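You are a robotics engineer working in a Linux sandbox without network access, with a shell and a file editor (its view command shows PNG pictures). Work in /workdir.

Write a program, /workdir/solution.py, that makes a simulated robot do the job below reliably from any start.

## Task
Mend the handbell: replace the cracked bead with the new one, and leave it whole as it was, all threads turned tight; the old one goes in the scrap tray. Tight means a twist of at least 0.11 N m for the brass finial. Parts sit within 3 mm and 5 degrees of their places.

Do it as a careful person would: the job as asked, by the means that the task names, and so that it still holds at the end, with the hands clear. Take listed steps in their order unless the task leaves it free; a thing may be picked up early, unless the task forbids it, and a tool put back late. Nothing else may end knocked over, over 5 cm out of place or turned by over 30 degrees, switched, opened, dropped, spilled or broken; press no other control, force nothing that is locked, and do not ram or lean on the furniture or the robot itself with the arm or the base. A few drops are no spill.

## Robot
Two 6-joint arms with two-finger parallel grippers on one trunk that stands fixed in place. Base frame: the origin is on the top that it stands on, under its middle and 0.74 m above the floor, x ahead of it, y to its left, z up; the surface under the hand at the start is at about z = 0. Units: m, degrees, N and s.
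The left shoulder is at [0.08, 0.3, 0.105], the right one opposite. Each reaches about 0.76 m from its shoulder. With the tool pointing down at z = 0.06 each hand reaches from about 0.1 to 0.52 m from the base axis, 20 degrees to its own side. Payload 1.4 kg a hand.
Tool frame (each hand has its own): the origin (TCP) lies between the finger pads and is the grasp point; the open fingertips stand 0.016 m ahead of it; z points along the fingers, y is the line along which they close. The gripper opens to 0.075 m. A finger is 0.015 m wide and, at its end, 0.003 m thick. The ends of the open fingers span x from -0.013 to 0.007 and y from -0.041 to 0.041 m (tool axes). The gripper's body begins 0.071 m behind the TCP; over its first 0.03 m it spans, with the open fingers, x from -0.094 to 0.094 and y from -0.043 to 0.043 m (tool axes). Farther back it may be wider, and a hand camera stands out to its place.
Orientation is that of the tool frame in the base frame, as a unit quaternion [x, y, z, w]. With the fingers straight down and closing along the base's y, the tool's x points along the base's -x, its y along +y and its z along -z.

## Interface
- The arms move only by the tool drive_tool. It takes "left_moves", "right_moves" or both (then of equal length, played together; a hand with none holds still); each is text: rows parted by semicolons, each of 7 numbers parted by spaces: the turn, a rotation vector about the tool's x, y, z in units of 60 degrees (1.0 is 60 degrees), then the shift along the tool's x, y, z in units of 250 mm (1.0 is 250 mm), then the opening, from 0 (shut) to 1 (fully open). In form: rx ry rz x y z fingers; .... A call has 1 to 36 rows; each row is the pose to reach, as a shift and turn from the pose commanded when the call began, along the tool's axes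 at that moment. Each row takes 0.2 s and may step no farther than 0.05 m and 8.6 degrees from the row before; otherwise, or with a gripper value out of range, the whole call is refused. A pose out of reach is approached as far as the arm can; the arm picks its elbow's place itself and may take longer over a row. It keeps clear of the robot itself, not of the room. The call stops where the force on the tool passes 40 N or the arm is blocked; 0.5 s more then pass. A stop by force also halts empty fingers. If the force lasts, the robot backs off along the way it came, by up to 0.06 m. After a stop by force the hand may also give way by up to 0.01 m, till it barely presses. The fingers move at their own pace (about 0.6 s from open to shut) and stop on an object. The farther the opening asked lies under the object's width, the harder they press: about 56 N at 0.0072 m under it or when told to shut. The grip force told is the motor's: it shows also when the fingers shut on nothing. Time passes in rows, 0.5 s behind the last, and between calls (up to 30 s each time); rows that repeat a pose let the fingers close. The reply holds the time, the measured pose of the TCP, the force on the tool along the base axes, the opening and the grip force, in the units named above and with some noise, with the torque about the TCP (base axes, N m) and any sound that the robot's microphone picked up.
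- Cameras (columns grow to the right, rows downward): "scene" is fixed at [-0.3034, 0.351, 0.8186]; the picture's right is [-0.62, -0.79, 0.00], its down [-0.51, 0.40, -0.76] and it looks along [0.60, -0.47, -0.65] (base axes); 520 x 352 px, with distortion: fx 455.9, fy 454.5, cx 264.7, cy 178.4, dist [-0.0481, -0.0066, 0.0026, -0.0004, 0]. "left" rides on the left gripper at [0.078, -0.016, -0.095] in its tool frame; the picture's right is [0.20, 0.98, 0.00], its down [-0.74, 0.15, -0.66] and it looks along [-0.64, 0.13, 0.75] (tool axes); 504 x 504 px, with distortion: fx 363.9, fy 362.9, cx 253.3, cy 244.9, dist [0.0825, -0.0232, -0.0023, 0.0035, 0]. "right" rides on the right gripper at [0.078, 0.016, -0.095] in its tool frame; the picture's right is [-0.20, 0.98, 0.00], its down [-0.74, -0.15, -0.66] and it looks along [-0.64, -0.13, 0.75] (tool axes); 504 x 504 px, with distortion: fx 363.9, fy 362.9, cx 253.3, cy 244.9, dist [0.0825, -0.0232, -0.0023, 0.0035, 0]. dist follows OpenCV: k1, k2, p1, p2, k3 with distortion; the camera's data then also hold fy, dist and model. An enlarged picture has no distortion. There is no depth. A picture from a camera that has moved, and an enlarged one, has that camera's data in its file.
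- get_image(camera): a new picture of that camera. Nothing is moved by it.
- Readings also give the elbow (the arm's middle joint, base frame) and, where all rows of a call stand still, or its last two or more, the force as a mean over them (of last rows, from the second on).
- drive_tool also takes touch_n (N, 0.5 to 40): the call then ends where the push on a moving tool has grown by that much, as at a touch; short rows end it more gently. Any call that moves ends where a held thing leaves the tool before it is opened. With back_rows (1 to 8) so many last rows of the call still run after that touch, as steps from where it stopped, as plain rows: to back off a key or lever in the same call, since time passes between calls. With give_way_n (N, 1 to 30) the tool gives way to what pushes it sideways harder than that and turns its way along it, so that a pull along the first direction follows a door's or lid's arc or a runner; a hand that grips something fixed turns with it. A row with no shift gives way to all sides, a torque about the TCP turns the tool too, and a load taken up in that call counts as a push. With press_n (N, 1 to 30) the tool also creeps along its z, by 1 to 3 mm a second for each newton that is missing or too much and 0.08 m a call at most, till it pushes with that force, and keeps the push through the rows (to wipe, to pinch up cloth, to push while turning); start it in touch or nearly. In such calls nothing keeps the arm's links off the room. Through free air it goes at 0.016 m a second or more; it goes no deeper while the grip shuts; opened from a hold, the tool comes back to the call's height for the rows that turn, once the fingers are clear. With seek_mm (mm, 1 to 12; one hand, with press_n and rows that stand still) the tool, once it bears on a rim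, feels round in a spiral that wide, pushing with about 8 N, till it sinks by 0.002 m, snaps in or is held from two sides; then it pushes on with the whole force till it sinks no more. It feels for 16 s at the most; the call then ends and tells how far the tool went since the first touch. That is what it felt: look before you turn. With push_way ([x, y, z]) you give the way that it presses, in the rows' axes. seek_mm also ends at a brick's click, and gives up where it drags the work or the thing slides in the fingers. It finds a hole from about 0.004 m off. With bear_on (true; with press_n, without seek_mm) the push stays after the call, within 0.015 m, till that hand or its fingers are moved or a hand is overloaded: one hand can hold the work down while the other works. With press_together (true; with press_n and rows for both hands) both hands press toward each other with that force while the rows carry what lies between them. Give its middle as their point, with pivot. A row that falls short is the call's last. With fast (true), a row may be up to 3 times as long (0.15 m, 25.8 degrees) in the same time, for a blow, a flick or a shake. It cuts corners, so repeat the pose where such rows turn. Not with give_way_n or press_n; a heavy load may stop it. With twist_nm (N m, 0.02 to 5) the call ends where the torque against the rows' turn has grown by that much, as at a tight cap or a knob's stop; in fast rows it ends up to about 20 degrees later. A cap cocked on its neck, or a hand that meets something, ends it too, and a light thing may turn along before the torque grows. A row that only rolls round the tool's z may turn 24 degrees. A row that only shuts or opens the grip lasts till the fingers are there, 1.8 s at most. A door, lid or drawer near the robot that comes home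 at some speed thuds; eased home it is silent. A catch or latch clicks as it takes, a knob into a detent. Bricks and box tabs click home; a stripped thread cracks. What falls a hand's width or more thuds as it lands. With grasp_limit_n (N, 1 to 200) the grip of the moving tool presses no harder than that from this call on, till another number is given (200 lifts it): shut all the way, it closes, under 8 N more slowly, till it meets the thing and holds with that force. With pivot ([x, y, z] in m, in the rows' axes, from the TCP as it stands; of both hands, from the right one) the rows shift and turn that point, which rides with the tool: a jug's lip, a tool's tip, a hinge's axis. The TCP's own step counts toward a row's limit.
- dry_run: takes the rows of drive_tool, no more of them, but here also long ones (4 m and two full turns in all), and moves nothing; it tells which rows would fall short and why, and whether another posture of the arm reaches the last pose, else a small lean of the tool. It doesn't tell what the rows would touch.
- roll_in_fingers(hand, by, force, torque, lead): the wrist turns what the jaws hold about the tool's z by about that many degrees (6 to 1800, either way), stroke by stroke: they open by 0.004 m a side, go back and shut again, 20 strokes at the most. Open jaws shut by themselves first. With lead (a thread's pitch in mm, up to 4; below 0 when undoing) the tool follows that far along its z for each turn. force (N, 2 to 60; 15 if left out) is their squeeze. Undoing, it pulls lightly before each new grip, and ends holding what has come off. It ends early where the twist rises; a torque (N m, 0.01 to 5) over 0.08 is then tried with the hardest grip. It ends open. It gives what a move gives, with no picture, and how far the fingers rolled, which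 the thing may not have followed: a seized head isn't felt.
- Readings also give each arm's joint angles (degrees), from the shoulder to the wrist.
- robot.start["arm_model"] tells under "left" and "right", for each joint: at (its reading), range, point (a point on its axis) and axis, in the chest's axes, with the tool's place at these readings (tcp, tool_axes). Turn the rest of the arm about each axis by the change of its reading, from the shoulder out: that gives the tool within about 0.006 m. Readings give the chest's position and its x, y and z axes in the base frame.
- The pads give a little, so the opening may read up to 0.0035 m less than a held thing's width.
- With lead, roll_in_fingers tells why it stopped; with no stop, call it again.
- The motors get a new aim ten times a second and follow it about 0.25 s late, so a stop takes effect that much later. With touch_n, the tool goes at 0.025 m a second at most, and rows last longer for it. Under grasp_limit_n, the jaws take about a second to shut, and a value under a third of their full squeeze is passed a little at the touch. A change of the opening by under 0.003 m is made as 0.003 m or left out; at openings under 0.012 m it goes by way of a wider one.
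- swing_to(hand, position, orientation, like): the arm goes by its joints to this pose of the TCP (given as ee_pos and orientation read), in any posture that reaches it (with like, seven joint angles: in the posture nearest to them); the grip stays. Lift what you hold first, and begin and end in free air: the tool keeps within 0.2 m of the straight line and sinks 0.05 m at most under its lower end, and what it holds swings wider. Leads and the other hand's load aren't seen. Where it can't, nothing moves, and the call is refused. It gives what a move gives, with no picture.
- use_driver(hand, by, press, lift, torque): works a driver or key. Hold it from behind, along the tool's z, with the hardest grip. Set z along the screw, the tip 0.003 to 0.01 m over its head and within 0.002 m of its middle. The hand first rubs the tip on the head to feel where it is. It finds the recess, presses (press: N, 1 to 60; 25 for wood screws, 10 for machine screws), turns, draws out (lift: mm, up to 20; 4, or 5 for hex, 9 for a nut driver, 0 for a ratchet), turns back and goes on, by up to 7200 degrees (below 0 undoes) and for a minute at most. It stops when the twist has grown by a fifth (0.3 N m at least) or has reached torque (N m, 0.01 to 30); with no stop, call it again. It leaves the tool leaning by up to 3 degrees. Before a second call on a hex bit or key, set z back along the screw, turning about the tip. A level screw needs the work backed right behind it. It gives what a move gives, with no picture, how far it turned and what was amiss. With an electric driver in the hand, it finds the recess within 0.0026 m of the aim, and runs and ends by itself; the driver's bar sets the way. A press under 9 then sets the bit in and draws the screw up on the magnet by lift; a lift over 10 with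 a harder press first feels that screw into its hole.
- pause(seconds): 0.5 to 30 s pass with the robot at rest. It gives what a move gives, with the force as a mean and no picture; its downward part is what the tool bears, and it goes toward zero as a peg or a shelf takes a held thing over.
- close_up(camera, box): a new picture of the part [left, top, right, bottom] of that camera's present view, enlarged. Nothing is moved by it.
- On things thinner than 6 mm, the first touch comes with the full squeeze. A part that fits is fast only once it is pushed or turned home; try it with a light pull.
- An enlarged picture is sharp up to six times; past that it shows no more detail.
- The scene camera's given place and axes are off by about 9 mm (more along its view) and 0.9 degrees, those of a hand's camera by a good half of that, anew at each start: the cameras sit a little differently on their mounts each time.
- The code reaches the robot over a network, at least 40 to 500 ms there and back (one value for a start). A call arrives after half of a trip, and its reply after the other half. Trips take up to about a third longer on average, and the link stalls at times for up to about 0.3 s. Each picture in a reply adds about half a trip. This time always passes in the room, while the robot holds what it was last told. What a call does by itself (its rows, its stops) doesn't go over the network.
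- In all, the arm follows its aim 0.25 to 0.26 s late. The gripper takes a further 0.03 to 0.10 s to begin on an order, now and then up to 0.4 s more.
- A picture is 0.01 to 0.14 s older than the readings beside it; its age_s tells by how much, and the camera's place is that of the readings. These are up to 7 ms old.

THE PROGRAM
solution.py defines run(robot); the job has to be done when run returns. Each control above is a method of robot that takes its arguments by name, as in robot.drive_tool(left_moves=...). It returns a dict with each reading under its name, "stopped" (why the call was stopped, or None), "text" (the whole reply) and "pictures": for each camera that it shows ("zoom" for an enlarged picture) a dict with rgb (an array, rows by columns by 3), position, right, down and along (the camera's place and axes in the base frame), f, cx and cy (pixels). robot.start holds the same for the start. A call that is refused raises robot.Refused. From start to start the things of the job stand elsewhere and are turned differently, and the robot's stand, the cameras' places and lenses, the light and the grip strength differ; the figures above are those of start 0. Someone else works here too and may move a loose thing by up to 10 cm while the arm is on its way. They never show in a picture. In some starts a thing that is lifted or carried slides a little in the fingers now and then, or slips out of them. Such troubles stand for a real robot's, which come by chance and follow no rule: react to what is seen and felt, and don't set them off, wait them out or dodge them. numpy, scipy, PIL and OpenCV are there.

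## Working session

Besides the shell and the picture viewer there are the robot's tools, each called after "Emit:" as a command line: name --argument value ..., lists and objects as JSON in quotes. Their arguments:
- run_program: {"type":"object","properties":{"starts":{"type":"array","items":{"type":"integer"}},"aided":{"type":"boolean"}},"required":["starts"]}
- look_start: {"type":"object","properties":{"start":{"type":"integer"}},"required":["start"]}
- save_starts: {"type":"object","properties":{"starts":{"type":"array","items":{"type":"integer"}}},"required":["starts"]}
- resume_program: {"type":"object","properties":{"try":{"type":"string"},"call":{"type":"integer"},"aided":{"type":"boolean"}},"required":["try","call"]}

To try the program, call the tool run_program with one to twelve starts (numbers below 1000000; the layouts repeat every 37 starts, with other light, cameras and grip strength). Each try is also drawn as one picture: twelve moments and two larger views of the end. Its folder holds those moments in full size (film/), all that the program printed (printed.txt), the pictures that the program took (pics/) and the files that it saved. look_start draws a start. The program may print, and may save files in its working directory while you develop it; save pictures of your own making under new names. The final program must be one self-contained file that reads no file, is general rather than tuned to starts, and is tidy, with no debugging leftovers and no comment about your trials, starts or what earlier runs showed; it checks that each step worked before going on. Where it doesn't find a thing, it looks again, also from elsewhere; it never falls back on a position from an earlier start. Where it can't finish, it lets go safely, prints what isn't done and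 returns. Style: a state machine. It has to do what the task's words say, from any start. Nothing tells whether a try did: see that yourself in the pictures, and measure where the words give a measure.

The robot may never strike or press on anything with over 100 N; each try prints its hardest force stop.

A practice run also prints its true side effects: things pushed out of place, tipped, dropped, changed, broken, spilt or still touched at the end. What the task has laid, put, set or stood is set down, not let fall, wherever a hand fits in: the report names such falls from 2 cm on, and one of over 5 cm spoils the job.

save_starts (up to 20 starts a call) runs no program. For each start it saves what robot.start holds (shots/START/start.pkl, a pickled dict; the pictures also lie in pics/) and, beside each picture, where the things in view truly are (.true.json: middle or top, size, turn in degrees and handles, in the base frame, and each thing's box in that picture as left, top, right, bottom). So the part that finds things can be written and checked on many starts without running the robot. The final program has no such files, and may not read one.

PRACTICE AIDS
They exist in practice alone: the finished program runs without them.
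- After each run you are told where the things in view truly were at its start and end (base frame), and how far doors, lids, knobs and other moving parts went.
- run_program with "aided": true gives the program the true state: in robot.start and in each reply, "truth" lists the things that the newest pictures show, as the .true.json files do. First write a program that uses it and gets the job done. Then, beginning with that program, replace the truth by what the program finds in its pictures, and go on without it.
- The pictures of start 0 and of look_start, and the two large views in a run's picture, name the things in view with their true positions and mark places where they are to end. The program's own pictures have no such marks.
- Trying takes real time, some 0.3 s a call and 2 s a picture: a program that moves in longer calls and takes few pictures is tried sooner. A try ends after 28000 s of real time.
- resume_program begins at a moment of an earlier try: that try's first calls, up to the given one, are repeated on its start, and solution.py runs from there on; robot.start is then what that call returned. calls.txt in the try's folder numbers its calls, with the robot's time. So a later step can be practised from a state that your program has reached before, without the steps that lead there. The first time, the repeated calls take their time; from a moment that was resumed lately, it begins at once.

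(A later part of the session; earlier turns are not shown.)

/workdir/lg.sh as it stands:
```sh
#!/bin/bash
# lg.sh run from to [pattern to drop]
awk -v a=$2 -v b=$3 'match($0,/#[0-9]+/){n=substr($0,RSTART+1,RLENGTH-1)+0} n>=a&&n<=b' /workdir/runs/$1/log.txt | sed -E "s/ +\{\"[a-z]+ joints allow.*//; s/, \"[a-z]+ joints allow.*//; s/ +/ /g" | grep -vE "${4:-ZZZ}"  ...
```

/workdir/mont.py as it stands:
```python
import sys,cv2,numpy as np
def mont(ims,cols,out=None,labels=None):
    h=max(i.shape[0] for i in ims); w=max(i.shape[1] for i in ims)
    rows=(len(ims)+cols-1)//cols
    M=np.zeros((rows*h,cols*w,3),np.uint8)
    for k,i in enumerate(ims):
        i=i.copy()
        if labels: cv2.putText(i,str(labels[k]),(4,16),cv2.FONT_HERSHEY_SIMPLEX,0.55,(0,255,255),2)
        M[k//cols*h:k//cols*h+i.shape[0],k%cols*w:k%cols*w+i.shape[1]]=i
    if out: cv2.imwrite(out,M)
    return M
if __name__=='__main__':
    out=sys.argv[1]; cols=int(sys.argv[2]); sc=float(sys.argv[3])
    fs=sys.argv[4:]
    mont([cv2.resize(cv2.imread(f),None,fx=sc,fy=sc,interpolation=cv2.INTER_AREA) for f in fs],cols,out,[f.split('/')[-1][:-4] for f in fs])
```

Emit:
run_program --starts '[53,54,55,57,58,60,62,63,70,72]' --aided true

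```text
start 53: the program ran to its end; ended at 2103 s after 2210 calls; force stops 0; side effects: none; picture: runs/048_start53/film.png
truly, at the start (base frame, m): brass bell middle [0.31, -0.081, 0.077], turned -69.0 degrees; new bead middle [0.254, -0.168, 0.012], turned -64.0 degrees; silver fluted bead middle [0.31, -0.081, 0.091], turned -69.0 degrees; green barrel bead middle [0.31, -0.081, 0.108], turned -69.0 degrees; orange faceted bead middle [0.31, -0.081, 0.128], turned -69.0 degrees; silver fluted bead middle [0.31, -0.081, 0.141], turned -69.0 degrees; brass finial middle [0.31, -0.081, 0.158], turned -69.0 degrees; cracked bead middle [0.31, -0.081, 0.074], turned -69.0 degrees; scrap top [0.373, 0.099, 0.004], turned 74.0 degrees; teal stone middle [0.42, 0.445, 0.009], turned -90.0 degrees; white stone middle [0.355, 0.445, 0.007], turned -90.0 degrees; scrap tray middle [0.373, 0.099, 0.012], turned 74.0 degrees; leaflet middle [0.574, 0.108, 0.133], turned -87.0 degrees; pink bead stock jar middle [0.68, -0.41, 0.054], turned -81.0 degrees
truly, at the end (base frame, m): brass bell middle [0.306, -0.089, 0.077], turned -70.0 degrees; new bead middle [0.306, -0.09, 0.074], turned -56.0 degrees; silver fluted bead middle [0.307, -0.09, 0.091], turned -69.0 degrees; green barrel bead middle [0.307, -0.09, 0.109], turned -69.0 degrees; orange faceted bead middle [0.307, -0.09, 0.129], turned -69.0 degrees; silver fluted bead middle [0.306, -0.09, 0.141], turned -69.0 degrees; brass finial middle [0.22, -0.074, 0.012], turned -72.0 degrees; cracked bead middle [0.377, 0.104, 0.016], turned -57.0 degrees; scrap top [0.373, 0.099, 0.004], turned 75.0 degrees; teal stone middle [0.42, 0.445, 0.009], turned -90.0 degrees; white stone middle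 [0.355, 0.445, 0.007], turned -90.0 degrees; scrap tray middle [0.373, 0.099, 0.012], turned 75.0 degrees; leaflet middle [0.574, 0.108, 0.133], turned -87.0 degrees; pink bead stock jar middle [0.68, -0.41, 0.054], turned -81.0 degrees
Not done: the finial is not on the rod; the finial is not tight.
calls 2210 t 2103 cpu 71 last recover

start 54: the program ran to its end; ended at 799 s after 617 calls; force stops 0; side effects: none; picture: runs/048_start54/film.png
truly, at the start (base frame, m): brass bell middle [0.306, -0.084, 0.077], turned -76.0 degrees; new bead middle [0.352, -0.137, 0.012], turned -75.0 degrees; silver fluted bead middle [0.306, -0.084, 0.091], turned -76.0 degrees; green barrel bead middle [0.306, -0.084, 0.108], turned -76.0 degrees; orange faceted bead middle [0.306, -0.084, 0.128], turned -76.0 degrees; silver fluted bead middle [0.306, -0.084, 0.141], turned -76.0 degrees; brass finial middle [0.306, -0.084, 0.158], turned -76.0 degrees; cracked bead middle [0.306, -0.084, 0.074], turned -76.0 degrees; scrap top [0.276, 0.044, 0.004], turned 149.0 degrees; teal stone middle [0.37, 0.395, 0.009], turned -90.0 degrees; white stone middle [0.305, 0.395, 0.007], turned -90.0 degrees; blue stone middle [0.37, 0.455, 0.008], turned -90.0 degrees; leaflet middle [0.539, 0.059, 0.133], turned -78.0 degrees; pink bead stock jar middle [0.63, -0.46, 0.054], turned -81.0 degrees; scrap tray middle [0.276, 0.044, 0.012], turned 149.0 degrees; leaflet middle [0.594, 0.64, 0.133], turned -90.0 degrees
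truly, at the end (base frame, m): brass bell middle [0.3, -0.087, 0.077], turned -85.0 degrees; new bead middle [0.3, -0.087, 0.074], turned -40.0 degrees; silver fluted bead middle [0.3, -0.087, 0.091], turned -84.0 degrees; green barrel bead middle [0.299, -0.087, 0.108], turned -83.0 degrees; orange faceted bead middle [0.299, -0.087, 0.128], turned -85.0 degrees; silver fluted bead middle [0.299, -0.087, 0.141], turned -83.0 degrees; brass finial middle [0.3, -0.087, 0.158], turned -60.0 degrees; cracked bead middle [0.28, 0.048, 0.016], turned -61.0 degrees; scrap top [0.276, 0.044, 0.004], turned 148.0 degrees; teal stone middle [0.37, 0.395, 0.009], turned -90.0 degrees; white stone middle [0.305, 0.395, 0.007], turned -90.0 degrees; blue stone middle [0.37, 0.455, 0.008], turned -90.0 degrees; leaflet middle [0.539, 0.059, 0.133], turned -78.0 degrees; scrap tray middle [0.276, 0.044, 0.012], turned 148.0 degrees; leaflet middle [0.594, 0.64, 0.133], turned -90.0 degrees; pink bead stock jar middle [0.63, -0.46, 0.054], turned -81.0 degrees
tight 0.07 [0.12, 0.15, 0.18, 0.25, 0.26, 0.29, 0.26, 0.3] grip 53.3
rise 0.15 troubles 0
The bell is mended.
calls 617 t 799 cpu 21 last inspect

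start 55: the program ran to its end; ended at 321 s after 251 calls; force stops 0; side effects: bl finial is still touched; picture: runs/048_start55/film.png
truly, at the start (base frame, m): brass bell middle [0.197, -0.035, 0.077], turned -126.0 degrees; new bead middle [0.306, -0.193, 0.012], turned -70.0 degrees; silver fluted bead middle [0.197, -0.035, 0.091], turned -126.0 degrees; green barrel bead middle [0.197, -0.035, 0.108], turned -126.0 degrees; orange faceted bead middle [0.197, -0.035, 0.128], turned -126.0 degrees; silver fluted bead middle [0.197, -0.035, 0.141], turned -126.0 degrees; brass finial middle [0.197, -0.035, 0.158], turned -126.0 degrees; cracked bead middle [0.197, -0.035, 0.074], turned -126.0 degrees; scrap top [0.34, 0.06, 0.004], turned -90.0 degrees; teal stone middle [0.37, 0.295, 0.009], turned -90.0 degrees; blue stone middle [0.37, 0.355, 0.008], turned -90.0 degrees; white stone middle [0.305, 0.295, 0.007], turned -90.0 degrees; red stone middle [0.24, 0.295, 0.009], turned -90.0 degrees; leaflet middle [0.573, -0.117, 0.133], turned -81.0 degrees; scrap tray middle [0.34, 0.06, 0.012], turned -90.0 degrees; leaflet middle [0.594, 0.54, 0.133], turned -90.0 degrees
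truly, at the end (base frame, m): brass bell middle [0.194, -0.04, 0.077], turned -126.0 degrees; new bead middle [0.306, -0.193, 0.012], turned -70.0 degrees; silver fluted bead middle [0.194, -0.04, 0.091], turned -126.0 degrees; green barrel bead middle [0.194, -0.04, 0.109], turned -127.0 degrees; orange faceted bead middle [0.193, -0.04, 0.129], turned -127.0 degrees; silver fluted bead middle [0.193, -0.04, 0.141], turned -128.0 degrees; brass finial middle [0.315, -0.305, 0.202], turned -148.0 degrees; cracked bead middle [0.194, -0.04, 0.074], turned -126.0 degrees; scrap top [0.34, 0.06, 0.004], turned -90.0 degrees; teal stone middle [0.37, 0.295, 0.009], turned -90.0 degrees; blue stone middle [0.37, 0.355, 0.008], turned -90.0 degrees; white stone middle [0.305, 0.295, 0.007], turned -90.0 degrees; red stone middle [0.24, 0.295, 0.009], turned -90.0 degrees; scrap tray middle [0.34, 0.06, 0.012], turned -90.0 degrees; leaflet middle [0.594, 0.54, 0.133], turned -90.0 degrees; leaflet middle [0.573, -0.117, 0.133], turned -81.0 degrees
#153 park: the finial has turned in the fingers
#161 park: the right arm finds no free way
#169 park: the right arm finds no free way
#177 park: the right arm finds no free way
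#185 park: the right arm finds no free way
#193 park: the right arm finds no free way
#201 park: the right arm finds no free way
#209 park: the right arm finds no free way
#217 park: the right arm finds no free way
#225 park: the right arm finds no free way
#233 park: the right arm finds no free way
Giving up: the right arm finds no free way.
#241 park: the right arm finds no free way
#249 park: the right arm finds no free way
Not done: the new bead is not on the rod; the finial is not on the rod; the finial is not tight; the cracked bead is not in the tray.
calls 251 t 320 cpu 12 last recover

start 57: the program ran to its end; ended at 862 s after 668 calls; force stops 0; side effects: none; picture: runs/048_start57/film.png
truly, at the start (base frame, m): brass bell middle [0.242, 0.015, 0.077], turned -87.0 degrees; new bead middle [0.209, -0.209, 0.012], turned -77.0 degrees; silver fluted bead middle [0.242, 0.015, 0.091], turned -87.0 degrees; green barrel bead middle [0.242, 0.015, 0.108], turned -87.0 degrees; orange faceted bead middle [0.242, 0.015, 0.128], turned -87.0 degrees; silver fluted bead middle [0.242, 0.015, 0.141], turned -87.0 degrees; brass finial middle [0.242, 0.015, 0.158], turned -87.0 degrees; cracked bead middle [0.242, 0.015, 0.074], turned -87.0 degrees; scrap top [0.122, -0.088, 0.004], turned -117.0 degrees; leaflet middle [0.446, -0.056, 0.133], turned -98.0 degrees; pink bead stock jar middle [0.53, -0.46, 0.054], turned -81.0 degrees; scrap tray middle [0.122, -0.088, 0.012], turned -117.0 degrees; leaflet middle [0.494, 0.64, 0.133], turned -90.0 degrees
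truly, at the end (base frame, m): brass bell middle [0.239, -0.004, 0.077], turned -89.0 degrees; new bead middle [0.24, -0.004, 0.074], turned -21.0 degrees; silver fluted bead middle [0.24, -0.004, 0.091], turned -90.0 degrees; green barrel bead middle [0.24, -0.004, 0.108], turned -90.0 degrees; orange faceted bead middle [0.24, -0.004, 0.128], turned -93.0 degrees; silver fluted bead middle [0.24, -0.004, 0.141], turned -93.0 degrees; brass finial middle [0.239, -0.004, 0.158], turned -52.0 degrees; cracked bead middle [0.134, -0.077, 0.016], turned -74.0 degrees; scrap top [0.122, -0.088, 0.004], turned -117.0 degrees; leaflet middle [0.446, -0.056, 0.133], turned -98.0 degrees; pink bead stock jar middle [0.53, -0.46, 0.054], turned -81.0 degrees; scrap tray middle [0.122, -0.088, 0.012], turned -117.0 degrees; leaflet middle [0.494, 0.64, 0.133], turned -90.0 degrees
tight 0.07 [0.17, 0.17, 0.2, 0.18, 0.24, 0.26, 0.34, 0.33] grip 55.0
rise 0.00 troubles 0
The bell is mended.
calls 668 t 862 cpu 25 last inspect

start 58: the program ran to its end; ended at 793 s after 578 calls; force stops 0; side effects: none; picture: runs/048_start58/film.png
truly, at the start (base frame, m): brass bell middle [0.137, -0.087, 0.077], turned -67.0 degrees; new bead middle [0.225, -0.13, 0.012], turned -121.0 degrees; green barrel bead middle [0.137, -0.087, 0.108], turned -67.0 degrees; orange faceted bead middle [0.137, -0.087, 0.128], turned -67.0 degrees; brass finial middle [0.137, -0.087, 0.158], turned -67.0 degrees; cracked bead middle [0.137, -0.087, 0.074], turned -67.0 degrees; scrap top [0.36, 0.009, 0.004], turned -149.0 degrees; pink bead stock jar middle [0.58, -0.41, 0.054], turned -81.0 degrees; leaflet middle [0.55, -0.062, 0.133], turned -90.0 degrees; scrap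 tray middle [0.36, 0.009, 0.012], turned -149.0 degrees; leaflet middle [0.544, 0.69, 0.133], turned -90.0 degrees
truly, at the end (base frame, m): brass bell middle [0.139, -0.088, 0.077], turned -70.0 degrees; new bead middle [0.139, -0.088, 0.074], turned -102.0 degrees; green barrel bead middle [0.139, -0.088, 0.108], turned -72.0 degrees; orange faceted bead middle [0.139, -0.088, 0.128], turned -72.0 degrees; silver fluted bead middle [0.139, -0.088, 0.141], turned -74.0 degrees; brass finial middle [0.139, -0.088, 0.158], turned -27.0 degrees; cracked bead middle [0.359, 0.01, 0.016], turned -90.0 degrees; scrap top [0.36, 0.009, 0.004], turned -149.0 degrees; scrap tray middle [0.36, 0.009, 0.012], turned -149.0 degrees; pink bead stock jar middle [0.58, -0.41, 0.054], turned -81.0 degrees; leaflet middle [0.55, -0.062, 0.133], turned -90.0 degrees; leaflet middle [0.544, 0.69, 0.133], turned -90.0 degrees
#350 thread: the new bead is not seen on the rod
tight 0.06 [0.1, 0.12, 0.18, 0.19, 0.25, 0.24, 0.3, 0.3] grip 59.7
rise 0.15 troubles 1
The bell is mended.
calls 578 t 793 cpu 20 last inspect

start 60: the program ran to its end; ended at 761 s after 579 calls; force stops 0; side effects: none; picture: runs/048_start60/film.png
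truly, at the start (base frame, m): brass bell middle [0.332, -0.199, 0.077], turned -163.0 degrees; new bead middle [0.327, -0.27, 0.012], turned -113.0 degrees; green barrel bead middle [0.332, -0.199, 0.108], turned -163.0 degrees; orange faceted bead middle [0.332, -0.199, 0.128], turned -163.0 degrees; brass finial middle [0.332, -0.199, 0.158], turned -163.0 degrees; cracked bead middle [0.332, -0.199, 0.074], turned -163.0 degrees; scrap top [0.351, -0.031, 0.004], turned 34.0 degrees; teal stone middle [0.37, 0.345, 0.009], turned -90.0 degrees; white stone middle [0.305, 0.345, 0.007], turned -90.0 degrees; blue stone middle [0.37, 0.405, 0.008], turned -90.0 degrees; red stone middle [0.305, 0.405, 0.009], turned -90.0 degrees; red stone middle [0.24, 0.345, 0.009], turned -90.0 degrees; leaflet middle [0.576, -0.158, 0.133], turned -91.0 degrees; scrap tray middle [0.351, -0.031, 0.012], turned 34.0 degrees; pink bead stock jar middle [0.63, -0.51, 0.054], turned -81.0 degrees; gilt collar middle [0.333, 0.59, 0.019], turned -90.0 degrees
truly, at the end (base frame, m): brass bell middle [0.319, -0.208, 0.077], turned -172.0 degrees; green barrel bead middle [0.318, -0.208, 0.108], turned -179.0 degrees; orange faceted bead middle [0.318, -0.208, 0.128], turned -178.0 degrees; silver fluted bead middle [0.318, -0.208, 0.141], turned -174.0 degrees; brass finial middle [0.319, -0.208, 0.158], turned -124.0 degrees; cracked bead middle [0.355, -0.029, 0.016], turned -140.0 degrees; scrap top [0.351, -0.031, 0.004], turned 34.0 degrees; teal stone middle [0.37, 0.345, 0.009], turned -90.0 degrees; white stone middle [0.305, 0.345, 0.007], turned -90.0 degrees; blue stone middle [0.37, 0.405, 0.008], turned -90.0 degrees; red stone middle [0.305, 0.405, 0.009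], turned -90.0 degrees; red stone middle [0.24, 0.345, 0.009], turned -90.0 degrees; white stone middle [0.24, 0.405, 0.007], turned -90.0 degrees; scrap tray middle [0.351, -0.031, 0.012], turned 34.0 degrees; gilt collar middle [0.333, 0.59, 0.019], turned -90.0 degrees; leaflet middle [0.594, 0.59, 0.133], turned -90.0 degrees
tight 0.08 [0.05, 0.13, 0.17, 0.22, 0.24, 0.26, 0.31, 0.29] grip 51.0
rise 0.18 troubles 0
The bell is mended.
calls 579 t 761 cpu 24 last inspect

start 62: the program ran to its end; ended at 826 s after 632 calls; force stops 0; side effects: none; picture: runs/048_start62/film.png
truly, at the start (base frame, m): brass bell middle [0.189, 0.015, 0.077], turned -83.0 degrees; new bead middle [0.293, -0.111, 0.012], turned -92.0 degrees; green barrel bead middle [0.189, 0.015, 0.108], turned -83.0 degrees; orange faceted bead middle [0.189, 0.015, 0.128], turned -83.0 degrees; brass finial middle [0.189, 0.015, 0.158], turned -83.0 degrees; cracked bead middle [0.189, 0.015, 0.074], turned -83.0 degrees; scrap top [0.426, 0.081, 0.004], turned 24.0 degrees; teal stone middle [0.42, 0.445, 0.009], turned -90.0 degrees; white stone middle [0.355, 0.445, 0.007], turned -90.0 degrees; red stone middle [0.29, 0.445, 0.009], turned -90.0 degrees; blue stone middle [0.42, 0.505, 0.008], turned -90.0 degrees; red stone middle [0.355, 0.505, 0.009], turned -90.0 degrees; scrap tray middle [0.426, 0.081, 0.012], turned 24.0 degrees; white stone middle [0.29, 0.505, 0.007], turned -90.0 degrees; pink bead stock jar middle [0.68, -0.41, 0.054], turned -81.0 degrees; leaflet middle [0.628, 0.014, 0.133], turned -90.0 degrees
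truly, at the end (base frame, m): brass bell middle [0.189, 0.003, 0.077], turned -93.0 degrees; new bead middle [0.189, 0.003, 0.074], turned -74.0 degrees; silver fluted bead middle [0.189, 0.003, 0.091], turned -93.0 degrees; green barrel bead middle [0.189, 0.003, 0.108], turned -92.0 degrees; orange faceted bead middle [0.189, 0.003, 0.128], turned -94.0 degrees; silver fluted bead middle [0.189, 0.003, 0.141], turned -92.0 degrees; brass finial middle [0.189, 0.003, 0.158], turned -55.0 degrees; cracked bead middle [0.436, 0.11, 0.016], turned 82.0 degrees; scrap top [0.426, 0.081, 0.004], turned 24.0 degrees; red stone middle [0.29, 0.445, 0.009], turned -90.0 degrees; white stone middle [0.355, 0.445, 0.007], turned -90.0 degrees; teal stone middle [0.42, 0.445, 0.009], turned -90.0 degrees; white stone middle [0.29, 0.505, 0.007], turned -90.0 degrees; red stone middle [0.355, 0.505, 0.009], turned -90.0 degrees; blue stone middle [0.42, 0.505, 0.008], turned -90.0 degrees; scrap tray middle [0.426, 0.081, 0.012], turned 24.0 degrees
tight 0.09 [0.16, 0.19, 0.22, 0.27, 0.3, 0.25, 0.29, 0.28] grip 54.3
rise 0.00 troubles 0
The bell is mended.
calls 632 t 826 cpu 22 last inspect

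start 63: the program ran to its end; ended at 765 s after 565 calls; force stops 0; side effects: none; picture: runs/048_start63/film.png
truly, at the start (base frame, m): brass bell middle [0.151, -0.116, 0.077], turned -75.0 degrees; new bead middle [0.247, -0.254, 0.012], turned -70.0 degrees; silver fluted bead middle [0.151, -0.116, 0.091], turned -75.0 degrees; green barrel bead middle [0.151, -0.116, 0.108], turned -75.0 degrees; orange faceted bead middle [0.151, -0.116, 0.128], turned -75.0 degrees; silver fluted bead middle [0.151, -0.116, 0.141], turned -75.0 degrees; brass finial middle [0.151, -0.116, 0.158], turned -75.0 degrees; cracked bead middle [0.151, -0.116, 0.074], turned -75.0 degrees; scrap top [0.24, 0.06, 0.004], turned -90.0 degrees; leaflet middle [0.447, -0.122, 0.133], turned -101.0 degrees; leaflet middle [0.499, 0.54, 0.133], turned -89.0 degrees; scrap tray middle [0.24, 0.06, 0.012], turned -90.0 degrees; pink bead stock jar middle [0.53, -0.56, 0.054], turned -81.0 degrees
truly, at the end (base frame, m): brass bell middle [0.149, -0.118, 0.077], turned -77.0 degrees; new bead middle [0.149, -0.118, 0.074], turned -4.0 degrees; silver fluted bead middle [0.148, -0.118, 0.091], turned -79.0 degrees; green barrel bead middle [0.149, -0.118, 0.108], turned -76.0 degrees; orange faceted bead middle [0.149, -0.118, 0.128], turned -83.0 degrees; silver fluted bead middle [0.149, -0.118, 0.141], turned -59.0 degrees; brass finial middle [0.149, -0.118, 0.158], turned -25.0 degrees; cracked bead middle [0.243, 0.062, 0.016], turned -77.0 degrees; scrap top [0.24, 0.06, 0.004], turned -90.0 degrees; leaflet middle [0.447, -0.122, 0.133], turned -101.0 degrees; leaflet middle [0.499, 0.54, 0.133], turned -89.0 degrees; scrap tray middle [0.24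, 0.06, 0.012], turned -90.0 degrees; pink bead stock jar middle [0.53, -0.56, 0.054], turned -81.0 degrees
tight 0.09 [0.07, 0.13, 0.19, 0.21, 0.29, 0.29] grip 59.1
rise 0.39 troubles 0
The bell is mended.
calls 565 t 765 cpu 21 last inspect

start 70: the program ran to its end; ended at 824 s after 575 calls; force stops 0; side effects: none; picture: runs/048_start70/film.png
truly, at the start (base frame, m): brass bell middle [0.138, -0.105, 0.077], turned -92.0 degrees; new bead middle [0.216, -0.196, 0.012], turned -112.0 degrees; silver fluted bead middle [0.138, -0.105, 0.091], turned -92.0 degrees; green barrel bead middle [0.138, -0.105, 0.108], turned -92.0 degrees; orange faceted bead middle [0.138, -0.105, 0.128], turned -92.0 degrees; silver fluted bead middle [0.138, -0.105, 0.141], turned -92.0 degrees; brass finial middle [0.138, -0.105, 0.158], turned -92.0 degrees; cracked bead middle [0.138, -0.105, 0.074], turned -92.0 degrees; scrap top [0.332, -0.024, 0.004], turned -31.0 degrees; teal stone middle [0.42, 0.345, 0.009], turned -90.0 degrees; white stone middle [0.355, 0.345, 0.007], turned -90.0 degrees; blue stone middle [0.42, 0.405, 0.008], turned -90.0 degrees; red stone middle [0.355, 0.405, 0.009], turned -90.0 degrees; leaflet middle [0.619, -0.141, 0.133], turned -83.0 degrees; scrap tray middle [0.332, -0.024, 0.012], turned -31.0 degrees; pink bead stock jar middle [0.68, -0.51, 0.054], turned -81.0 degrees
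truly, at the end (base frame, m): brass bell middle [0.136, -0.108, 0.077], turned -104.0 degrees; new bead middle [0.136, -0.108, 0.074], turned -74.0 degrees; silver fluted bead middle [0.136, -0.108, 0.091], turned -104.0 degrees; green barrel bead middle [0.136, -0.108, 0.108], turned -104.0 degrees; orange faceted bead middle [0.136, -0.108, 0.128], turned -108.0 degrees; silver fluted bead middle [0.136, -0.108, 0.141], turned -106.0 degrees; brass finial middle [0.136, -0.108, 0.158], turned -58.0 degrees; cracked bead middle [0.336, -0.025, 0.016], turned -116.0 degrees; scrap top [0.332, -0.024, 0.004], turned -31.0 degrees; teal stone middle [0.42, 0.345, 0.009], turned -90.0 degrees; white stone middle [0.355, 0.345, 0.007], turned -90.0 degrees; blue stone middle [0.42, 0.405, 0.008], turned -90.0 degrees; red stone middle [0.355, 0.405, 0.009], turned -90.0 degrees; scrap tray middle [0.332, -0.024, 0.012], turned -31.0 degrees; leaflet middle [0.619, -0.141, 0.133], turned -83.0 degrees; leaflet middle [0.644, 0.59, 0.133], turned -90.0 degrees
#364 fetch: the green bead is not where it was
tight 0.1 [0.15, 0.23, 0.22, 0.27, 0.3, 0.25, 0.32, 0.31] grip 56.9
rise 0.16 troubles 1
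The bell is mended.
calls 575 t 824 cpu 23 last inspect

start 72: the program ran to its end; ended at 1147 s after 1536 calls; force stops 0; side effects: none; picture: runs/048_start72/film.png
truly, at the start (base frame, m): brass bell middle [0.318, -0.312, 0.077], turned -29.0 degrees; new bead middle [0.403, -0.317, 0.012], turned -73.0 degrees; green barrel bead middle [0.318, -0.313, 0.108], turned -29.0 degrees; orange faceted bead middle [0.318, -0.313, 0.128], turned -29.0 degrees; brass finial middle [0.318, -0.312, 0.158], turned -30.0 degrees; cracked bead middle [0.318, -0.312, 0.074], turned -29.0 degrees; scrap top [0.397, -0.123, 0.004], turned 22.0 degrees; teal stone middle [0.42, 0.295, 0.009], turned -90.0 degrees; white stone middle [0.355, 0.295, 0.007], turned -90.0 degrees; blue stone middle [0.42, 0.355, 0.008], turned -90.0 degrees; red stone middle [0.355, 0.355, 0.009], turned -90.0 degrees; red stone middle [0.29, 0.295, 0.009], turned -90.0 degrees; scrap tray middle [0.397, -0.123, 0.012], turned 22.0 degrees; gilt collar middle [0.383, 0.54, 0.019], turned -90.0 degrees; leaflet middle [0.61, -0.048, 0.133], turned -91.0 degrees; leaflet middle [0.644, 0.54, 0.133], turned -90.0 degrees
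truly, at the end (base frame, m): brass bell middle [0.318, -0.312, 0.077], turned -29.0 degrees; new bead middle [0.403, -0.317, 0.012], turned -73.0 degrees; silver fluted bead middle [0.318, -0.312, 0.091], turned -29.0 degrees; green barrel bead middle [0.318, -0.313, 0.108], turned -29.0 degrees; orange faceted bead middle [0.318, -0.313, 0.128], turned -29.0 degrees; silver fluted bead middle [0.318, -0.313, 0.141], turned -29.0 degrees; brass finial middle [0.318, -0.312, 0.158], turned -30.0 degrees; scrap top [0.397, -0.123, 0.004], turned 22.0 degrees; teal stone middle [0.42, 0.295, 0.009], turned -90.0 degrees; white stone middle [0.355, 0.295, 0.007], turned -90.0 degrees; blue stone middle [0.42, 0.355, 0.008], turned -90.0 degrees; red stone middle [0.355, 0.355, 0.009], turned -90.0 degrees; red stone middle [0.29, 0.295, 0.009], turned -90.0 degrees; scrap tray middle [0.397, -0.123, 0.012], turned 22.0 degrees; gilt collar middle [0.383, 0.54, 0.019], turned -90.0 degrees; leaflet middle [0.644, 0.54, 0.133], turned -90.0 degrees
#178 survey: the new bead is nowhere to be seen
#313 survey: the new bead is nowhere to be seen
#448 survey: the new bead is nowhere to be seen
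#586 survey: the new bead is nowhere to be seen
#724 survey: the new bead is nowhere to be seen
#859 survey: the new bead is nowhere to be seen
#994 survey: the new bead is nowhere to be seen
#1129 survey: the new bead is nowhere to be seen
#1264 survey: the new bead is nowhere to be seen
#1399 survey: the new bead is nowhere to be seen
#1534 survey: the new bead is nowhere to be seen
Giving up: the new bead is nowhere to be seen.
Not done: the new bead is not on the rod; the finial is not tight; the cracked bead is not in the tray.
calls 1536 t 1147 cpu 117 last recover
```

```bash
cd /workdir; grep -E "^==" runs/048_start53/log.txt | sed -n 20,44p; n=$(grep -E "^==.*held=finial stack=5" runs/048_start53/log.txt | sed -n 2p | sed -E 's/== #([0-9]+).*/\1/'); W=150 ./lg.sh 048_start53 $((n-12)) $((n+50))
```

```text
== #483 thread t=689 held=lower silver bead stack=1
== #496 fetch t=706 held=None stack=2
== #507 thread t=719 held=green bead stack=2
== #521 fetch t=736 held=None stack=3
== #536 thread t=752 held=orange bead stack=3
== #549 fetch t=768 held=None stack=4
== #565 thread t=785 held=upper silver bead stack=4
== #579 fetch t=800 held=None stack=5
== #594 thread t=816 held=finial stack=5
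== #594 park t=816 held=finial stack=5
== #611 fetch t=828 held=None stack=5
== #623 thread t=839 held=finial stack=5
== #623 park t=839 held=finial stack=5
== #640 fetch t=851 held=None stack=5
== #652 thread t=862 held=finial stack=5
== #652 park t=862 held=finial stack=5
== #669 fetch t=874 held=None stack=5
== #684 thread t=888 held=finial stack=5
== #684 park t=888 held=finial stack=5
== #701 fetch t=900 held=None stack=5
== #712 thread t=910 held=finial stack=5
== #712 park t=910 held=finial stack=5
== #729 fetch t=922 held=None stack=5
== #739 thread t=932 held=finial stack=5
== #739 park t=932 held=finial stack=5
 #582 drive r 16 p[231. -88.3 52.7] w38.8 F[0. 0.7 2.4] Tz0.04 
 #583 fit goldx1 d[-0.4 -1.3 -0. ] axis[-0. 0.] n144 share 1.00 1.00
 part finial [245.6 -66.9 -0. ] err[25.6 5.1 -0. ] tilt 0 yaw -63.0
 #584 drive r 6 p[228. -92.2 16.5] w38.8 F[0.3 0.5 4.7] Tz-0.05 
 #585 fit goldx1 d[-0.2 1.2 0.3] axis[0. 0.] n150 share 1.00 1.00
 part finial [245.4 -65.7 0.3] err[25.4 6.3 0.3] tilt 0 yaw -63.0
 #586 drive r 2 p[228.2 -92. 16.6] w38.8 F[-4.6 -5. 3. ] Tz0.07 
 #587 fit goldx1 d[0.2 0.1 0.2] axis[0. 0.] n148 share 1.00 1.00
 part finial [245.6 -65.6 0.2] err[25.6 6.4 0.2] tilt 0 yaw -63.0
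 #588 drive r 2 p[228. -91.9 16.9] w38.8 F[0.6 1. 0.2] Tz0.01 
 #589 fit goldx1 d[-0.2 0.2 0.6] axis[0. 0.] n148 share 1.00 1.00
 part finial [245.4 -65.4 0.6] err[25.4 6.6 0.6] tilt 0 yaw -63.0
 #590 drive r 2 p[228. -91.8 16.9] w38.8 F[1.3 2.6 0.1] Tz0.03 
 #591 drive r 3 {'grasp_limit_n': 200} p[228.8 -89.6 17. ] w22.7 F[ 1.2 1.6 -0.2] Tz0.01 
 #593 drive r 4 p[229. -89.2 50.2] w22.7 F[ 1.2 -0.5 -4. ] Tz0.02 
 #594 fit goldx1 d[0.8 1.1 0.6] axis[0.2 0. ] n75 share 1.00 1.00
 held finial [ 0.5 0.1 18.1] pitch 10 roll -0 err[24.3 6. 0.4] tilt 0 yaw -64.0
== #594 thread t=816 held=finial stack=5
== #594 park t=816 held=finial stack=5
 #603 drive r 3 p[229.2 -89.1 51.3] w22.7 F[ 1.9 3. -1.5] Tz0.04 
 #604 fit goldx1 d[ 0.1 0.1 -0.1] axis[0.5 0. ] n76 share 1.00 1.00
 held finial [ 0.4 0.1 18.2] pitch 10 roll -1 err[24.7 5.1 0.3] tilt 0 yaw -64.0
 #606 drive r 4 p[228.5 -89.1 20.9] w22.7 F[ 0.6 -0.4 1.1] Tz-0.01 
 #607 drive r 5 p[227.5 -90.5 16.3] w22.7 F[0.9 1.1 7.7] Tz0.07 
 #609 drive r 9 p[229.3 -91.3 48.9] w37.8 F[ 1.3 -0.8 -2.9] Tz0.06 
 #610 fit goldx1 d[-0.4 -0.3 0.7] axis[-0.1 0.7] n154 share 1.00 1.00
 errors [ 0. 0.8 -3.3 -4.5 -1.2 -2.7 -0. 0.4 -0. ] [-6.5 4. 11.3] [ 0.3 0.5 -0.1]
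 #611 fit goldx1 d[-0.3 -0. 0.3] axis[-0. 0.] n154 share 1.00 1.00
 part finial [245.3 -65.5 0.3] err[24.3 6.5 0.3] tilt 0 yaw -64.0
== #611 fetch t=828 held=None stack=5
 #614 drive r 3 p[227.9 -87.8 51.6] w37.8 F[ 1.6 -0.5 -2.6] Tz0.01 
 #615 fit goldx1 d[-0.4 -0.2 0.2] axis[-0. 0.] n148 share 1.00 1.00
 part finial [244.9 -65.7 0.2] err[23.9 6.3 0.2] tilt 0 yaw -64.0
 #616 drive r 6 p[227.5 -89.2 19.6] w37.8 F[ 0.4 -0.1 4. ] Tz0.02 
 #617 fit goldx1 d[1.2 0.1 0.4] axis[0. 0.] n147 share 0.99 0.99
 part finial [246.2 -65.6 0.4] err[25.2 6.4 0.4] tilt 0 yaw -64.0
 #618 drive r 2 p[228.4 -89.5 18.5] w37.8 F[1.1 2.5 1.8] Tz0.03 
 #619 fit goldx1 d[ 0.2 -0.1 0.5] axis[0. 0.] n149 share 0.99 0.99
 part finial [246.4 -65.7 0.5] err[25.4 6.3 0.5] tilt 0 yaw -64.0
 #620 drive r 3 {'grasp_limit_n': 200} p[228.6 -89.7 18.3] w22.7 F[0. 4.6 3.2] Tz0.03 
 #622 drive r 4 p[229.7 -88.9 54.2] w22.7 F[ 0. 0.7 -3.8] Tz0.03 
 #623 fit goldx1 d[-0.1 -0. -0.1] axis[0.3 0.2] n75 share 0.99 0.99
 held finial [ 1.8 -0. 19.9] pitch 10 roll -0 err[25.6 5.5 0.3] tilt 0 yaw -64.0
== #623 thread t=839 held=finial stack=5
== #623 park t=839 held=finial stack=5
 #632 drive r 3 p[228.9 -88.7 54.4] w22.7 F[-1.6 -1.3 -1. ] Tz0.01 
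 #633 fit goldx1 d[-0. -0. -0.] axis[0.6 0.3] n76 share 0.99 0.99
 held finial [ 1.8 -0. 19.9] pitch 11 roll -0 err[24.8 5.7 0.5] tilt 0 yaw -64.0
 #635 drive r 4 p[229. -89.7 21. ] w22.7 F[-0.3 0.5 1.8] Tz-0.02 
 #636 drive r 4 p[229.1 -88.9 18. ] w22.7 F[-0.5 -0.2 7.3] Tz-0.02 
 #638 drive r 9 p[230.9 -87.1 52.4] w37.8 F[-0.3 0.1 -2.7] Tz-0.01 
 #639 fit goldx1 d[ 0.1 -0.8 0.7] axis[0.1 1.1] n152 share 1.00 1.00
 errors [ 0. 0.8 -3.3 -4.5 -1.2 -2.7 -0. 0.4 -0. ] [-6.5 4. 11.3] [ 0.3 0.5 -0.1]
 #640 fit goldx1 d[ 0.3 -0.4 0.4] axis[-0. 0.] n148 share 1.00 1.00
 part finial [247. -65. 0.4] err[26. 6. 0.4] tilt 0 yaw -65.0
== #640 fetch t=851 held=None stack=5
 #643 drive r 3 p[230.8 -87.3 52.6] w37.8 F[-3.2 -4. -0.5] Tz0.03 
 #644 fit goldx1 d[-0.4 -0.6 0.1] axis[-0. 0.] n147 share 0.99 0.99
 part finial [246.6 -65.6 0.1] err[25.6 5.4 0.1] tilt 0 yaw -65.0
```

```bash
cd /workdir && W=230 ./lg.sh 048_start55 132 162
```

```text
 #132 drive r 19 {'press_n': 14} p[197.6 -25.4 170.1] w22.8 F[-0.8 -0.8 15.8] Tz-0.07 
 twists 108 0.09 [0.07] grip 54.6
 #133 drive r 5 p[197.4 -25.7 180.9] w22.8 F[-3. -6.2 -7.9] Tz0.08 
 #134 fit orangex2 d[-1.2 -2.2 6.4] axis[0.6 0.8] n126 share 0.76 0.76
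 #135 drive r 4 p[196.1 -29.2 171.4] w22.8 F[1.9 1.6 9.5] Tz0.07 
 comes off False [190.6 -34.6 -0.5] err[-3.4 4.4 -0.5] tilt 1 yaw -126.0 finial z 0.163 yaw -166.0
 #136 drive r 21 p[198.6 -30.7 171. ] w44.0 F[-2. -4.1 -3.9] Tz0.04 
 #137 fit goldx8 d[-1.6 -1. -0.6] axis[0.1 0.1] n217 share 0.85 0.85
 bell [188.9 -35.6 -0.6] err[-5.1 4.4 -0.6] tilt 0 yaw -126.0 finial z 0.163 yaw -166.0
 #138 drive r 2 p[196.5 -31.2 170.7] w44.0 F[3.2 4.7 2.3] Tz0.06 
 #139 drive r 3 {'grasp_limit_n': 200} p[196.5 -31.1 170.6] w22.8 F[2.5 4. 3.1] Tz0.02 
 #140 drive r 19 {'press_n': 14} p[194.1 -29.4 170.1] w22.8 F[-1.9 -2.5 14.3] Tz-0.10 
 twists 108 0.09 [0.1] grip 55.3
 #141 drive r 5 p[194.1 -29.5 182.8] w22.8 F[-1.2 -4.9 -4.7] Tz0.04 
 #142 fit orangex2 d[ 0.1 -1.3 -6.5] axis[0.3 0.4] n119 share 0.76 0.76
 comes off True [188.9 -35.6 -0.6] err[-5.1 4.4 -0.6] tilt 0 yaw -126.0 finial z 0.166 yaw -56.0
 #143 drive r 4 p[195.5 -33. 188.2] w22.8 F[-1.6 -4.5 -5.4] Tz0.04 
== #143 park t=285 held=finial stack=5
 #152 drive r 20 p[283.3 -47.6 57.8] w22.8 F[0.5 0.9 1.9] Tz-0.04 
 #153 fit goldx1 d[-0.6 -1.4 -1.6] axis[ 0.3 -0.4] n9 share 0.11 0.11
 #153 anyhow d[ 0.1 -2.3 -3. ] tilt 52 az -91 share 0.99 0.99
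 held finial [-3.8 0.4 19.1] pitch -41 roll 0 err[-9.5 5.7 0.2] tilt 1 yaw -59.0
!! trouble the finial has turned in the fingers
== #153 recover t=292 held=finial stack=5
== #153 park t=292 held=finial stack=5
 #160 dry ["row 1, 2 (row 1: the arm would meet the robot's body; short by 0.033 m and 14.0 degrees; no clear posture reac"]
!! trouble the right arm finds no free way
== #161 recover t=292 held=finial stack=5
== #161 park t=292 held=finial stack=5
```

```bash
cd /workdir && W=150 ./lg.sh 048_start72 50 180 "dry" | head -60; python mont.py v/m.png 3 0.8 runs/048_start55/fit_0153.jpg runs/048_start55/raw_0153.png runs/048_start55/fit_0142.jpg
```

```text
 #51 drive r 5 p[ 319.2 -179.5 216. ] w74.9 F[-4.3 -1. -4.2] Tz-0.03 
 #54 drive r 5 p[ 272.3 -154.6 215.7] w74.9 F[2.8 3. 3.3] Tz-0.03 
 #57 drive r 9 p[ 299. -320.1 217.4] w74.9 F[3.3 0.5 3.8] Tz-0.06 
 #60 drive r 3 p[ 316.8 -326.8 216.8] w74.9 F[-2.8 1.2 -4.3] Tz-0.06 
 #63 drive r 3 p[ 332.5 -335.9 215.3] w74.9 F[-4.1 0.3 -4.1] Tz0.01 
 #66 drive r 7 p[ 227.2 -275.4 217.3] w74.9 F[ 1.3 -0.1 2.5] Tz0.04 
 #69 drive r 6 p[ 303.6 -308. 216.1] w74.9 F[-3.5 0.3 -4.6] Tz0.02 
 #70 fit purplex1 None
 #70 anyhow d[ 2. -6.2 1.9] tilt 43 az -100 share 0.27 0.38
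 #73 drive r 3 p[ 302.6 -315.7 217.4] w74.9 F[2. 0.6 1.3] Tz0.04 
 #76 drive r 3 p[ 316.7 -327.4 215.6] w74.9 F[-3.3 0.6 -3.5] Tz0.04 
 #79 drive r 3 p[ 334.2 -335.5 216.1] w74.9 F[-3.8 -0.2 -3.4] Tz0.01 
 #82 drive r 11 p[ 180.4 -183.6 218.8] w74.9 F[2.2 1.3 2.5] Tz0.07 
 #86 drive r 11 p[ 303.4 -319. 217.8] w74.9 F[-3.7 1.6 -4.2] Tz0.07 
 #89 drive r 3 p[ 316.8 -326.6 217.8] w74.9 F[-4.8 0.4 -3.6] Tz0.06 
 #92 drive r 3 p[ 332.8 -335. 215.9] w74.9 F[-4.4 0.1 -3.8] Tz0.08 
 #95 drive r 17 p[ 93.5 -134.8 219.7] w74.9 F[ 0.7 -0.2 1.4] Tz0.11 
 #99 drive r 16 p[ 302. -317.7 215.9] w74.9 F[-3.3 0.2 -3.9] Tz0.09 
 #102 drive r 3 p[ 316.7 -327.6 217.2] w74.9 F[-2. 0.3 -2.9] Tz0.04 
 #105 drive r 3 p[ 333.7 -335.7 216. ] w74.9 F[-3.7 0.5 -4.1] Tz0.04 
 #108 drive r 8 p[ 210. -373.5 217.1] w74.9 F[3. 0.8 3. ] Tz-0.04 
 #112 drive r 7 p[ 300.4 -316.6 215.3] w74.9 F[-2.3 0.1 -1.7] Tz-0.04 
 #115 drive r 3 p[ 316. -327.6 216.3] w74.9 F[-2.7 1.9 -3.4] Tz-0.07 
 #118 drive r 3 p[ 333.2 -338.2 217.2] w74.9 F[-4.7 1.6 -3.3] Tz-0.07 
 #122 drive r 8 p[ 215.5 -277. 151.5] w74.9 F[ 0.4 -1.1 -0.6] Tz0.07 
 #125 drive r 7 p[ 301.3 -306.9 216.6] w74.9 F[-3.6 0.7 -3.6] Tz0.04 
 #126 fit purplex1 d[-3.2 6.8 -0. ] axis[ 0. -0.] n20 share 0.15 0.16
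 #126 anyhow d[ 0.2 -1.8 1.6] tilt 61 az -114 share 0.24 0.31
 #129 drive r 3 p[ 302.6 -316.4 217.1] w74.9 F[-3.3 1.8 -4.6] Tz-0.02 
 #132 drive r 3 p[ 316.3 -328.4 216. ] w74.9 F[-1.8 0.7 -1.4] Tz0.03 
 #135 drive r 3 p[ 333.8 -338.1 215.2] w74.9 F[-4.4 1.9 -3.8] Tz-0.04 
 #139 drive r 12 p[ 171.7 -191.8 151.1] w74.9 F[ 1.1 -0.9 0.5] Tz0.09 
 #143 drive r 11 p[ 302. -317.2 215.6] w74.9 F[-3.1 -0.3 -3.6] Tz0.03 
 #146 drive r 3 p[ 318.5 -326.2 215.6] w74.9 F[-2.6 1.5 -2.8] Tz0.06 
 #149 drive r 3 p[ 334.4 -336.1 217. ] w74.9 F[-3.1 0.5 -1.8] Tz0.02 
 #153 drive r 17 p[ 89.3 -145.7 149. ] w74.9 F[1.8 2.5 3.6] Tz0.02 
 #157 drive r 17 p[ 302.3 -316.8 216.3] w74.9 F[-1.8 0.2 -1.5] Tz0.00 
 #160 drive r 3 p[ 317. -327.2 217.6] w74.9 F[-3.7 0.6 -3.9] Tz0.01 
 #163 drive r 3 p[ 333.6 -337.4 216.9] w74.9 F[-3.5 1.1 -3.7] Tz0.04 
 #167 drive r 11 p[ 200.8 -371.2 151.1] w74.9 F[-0.2 0.7 1.6] Tz-0.06 
 #171 drive r 8 p[ 301.3 -316.7 216.7] w74.9 F[-2.6 -0.8 -3.1] Tz-0.04 
 #174 drive r 3 p[ 317.3 -328. 217. ] w74.9 F[-3.7 2. -3.4] Tz-0.01 
 #177 drive r 3 p[ 332.2 -335.7 217.2] w74.9 F[-4. 1.3 -4.2] Tz-0.03 
!! trouble the new bead is nowhere to be seen
== #178 recover t=131 held=None stack=6
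== #178 survey t=131 held=None stack=6
 #180 drive r 10 p[ 271.8 -155.1 216. ] w74.9 F[3.4 1.5 3.9] Tz0.01 
```

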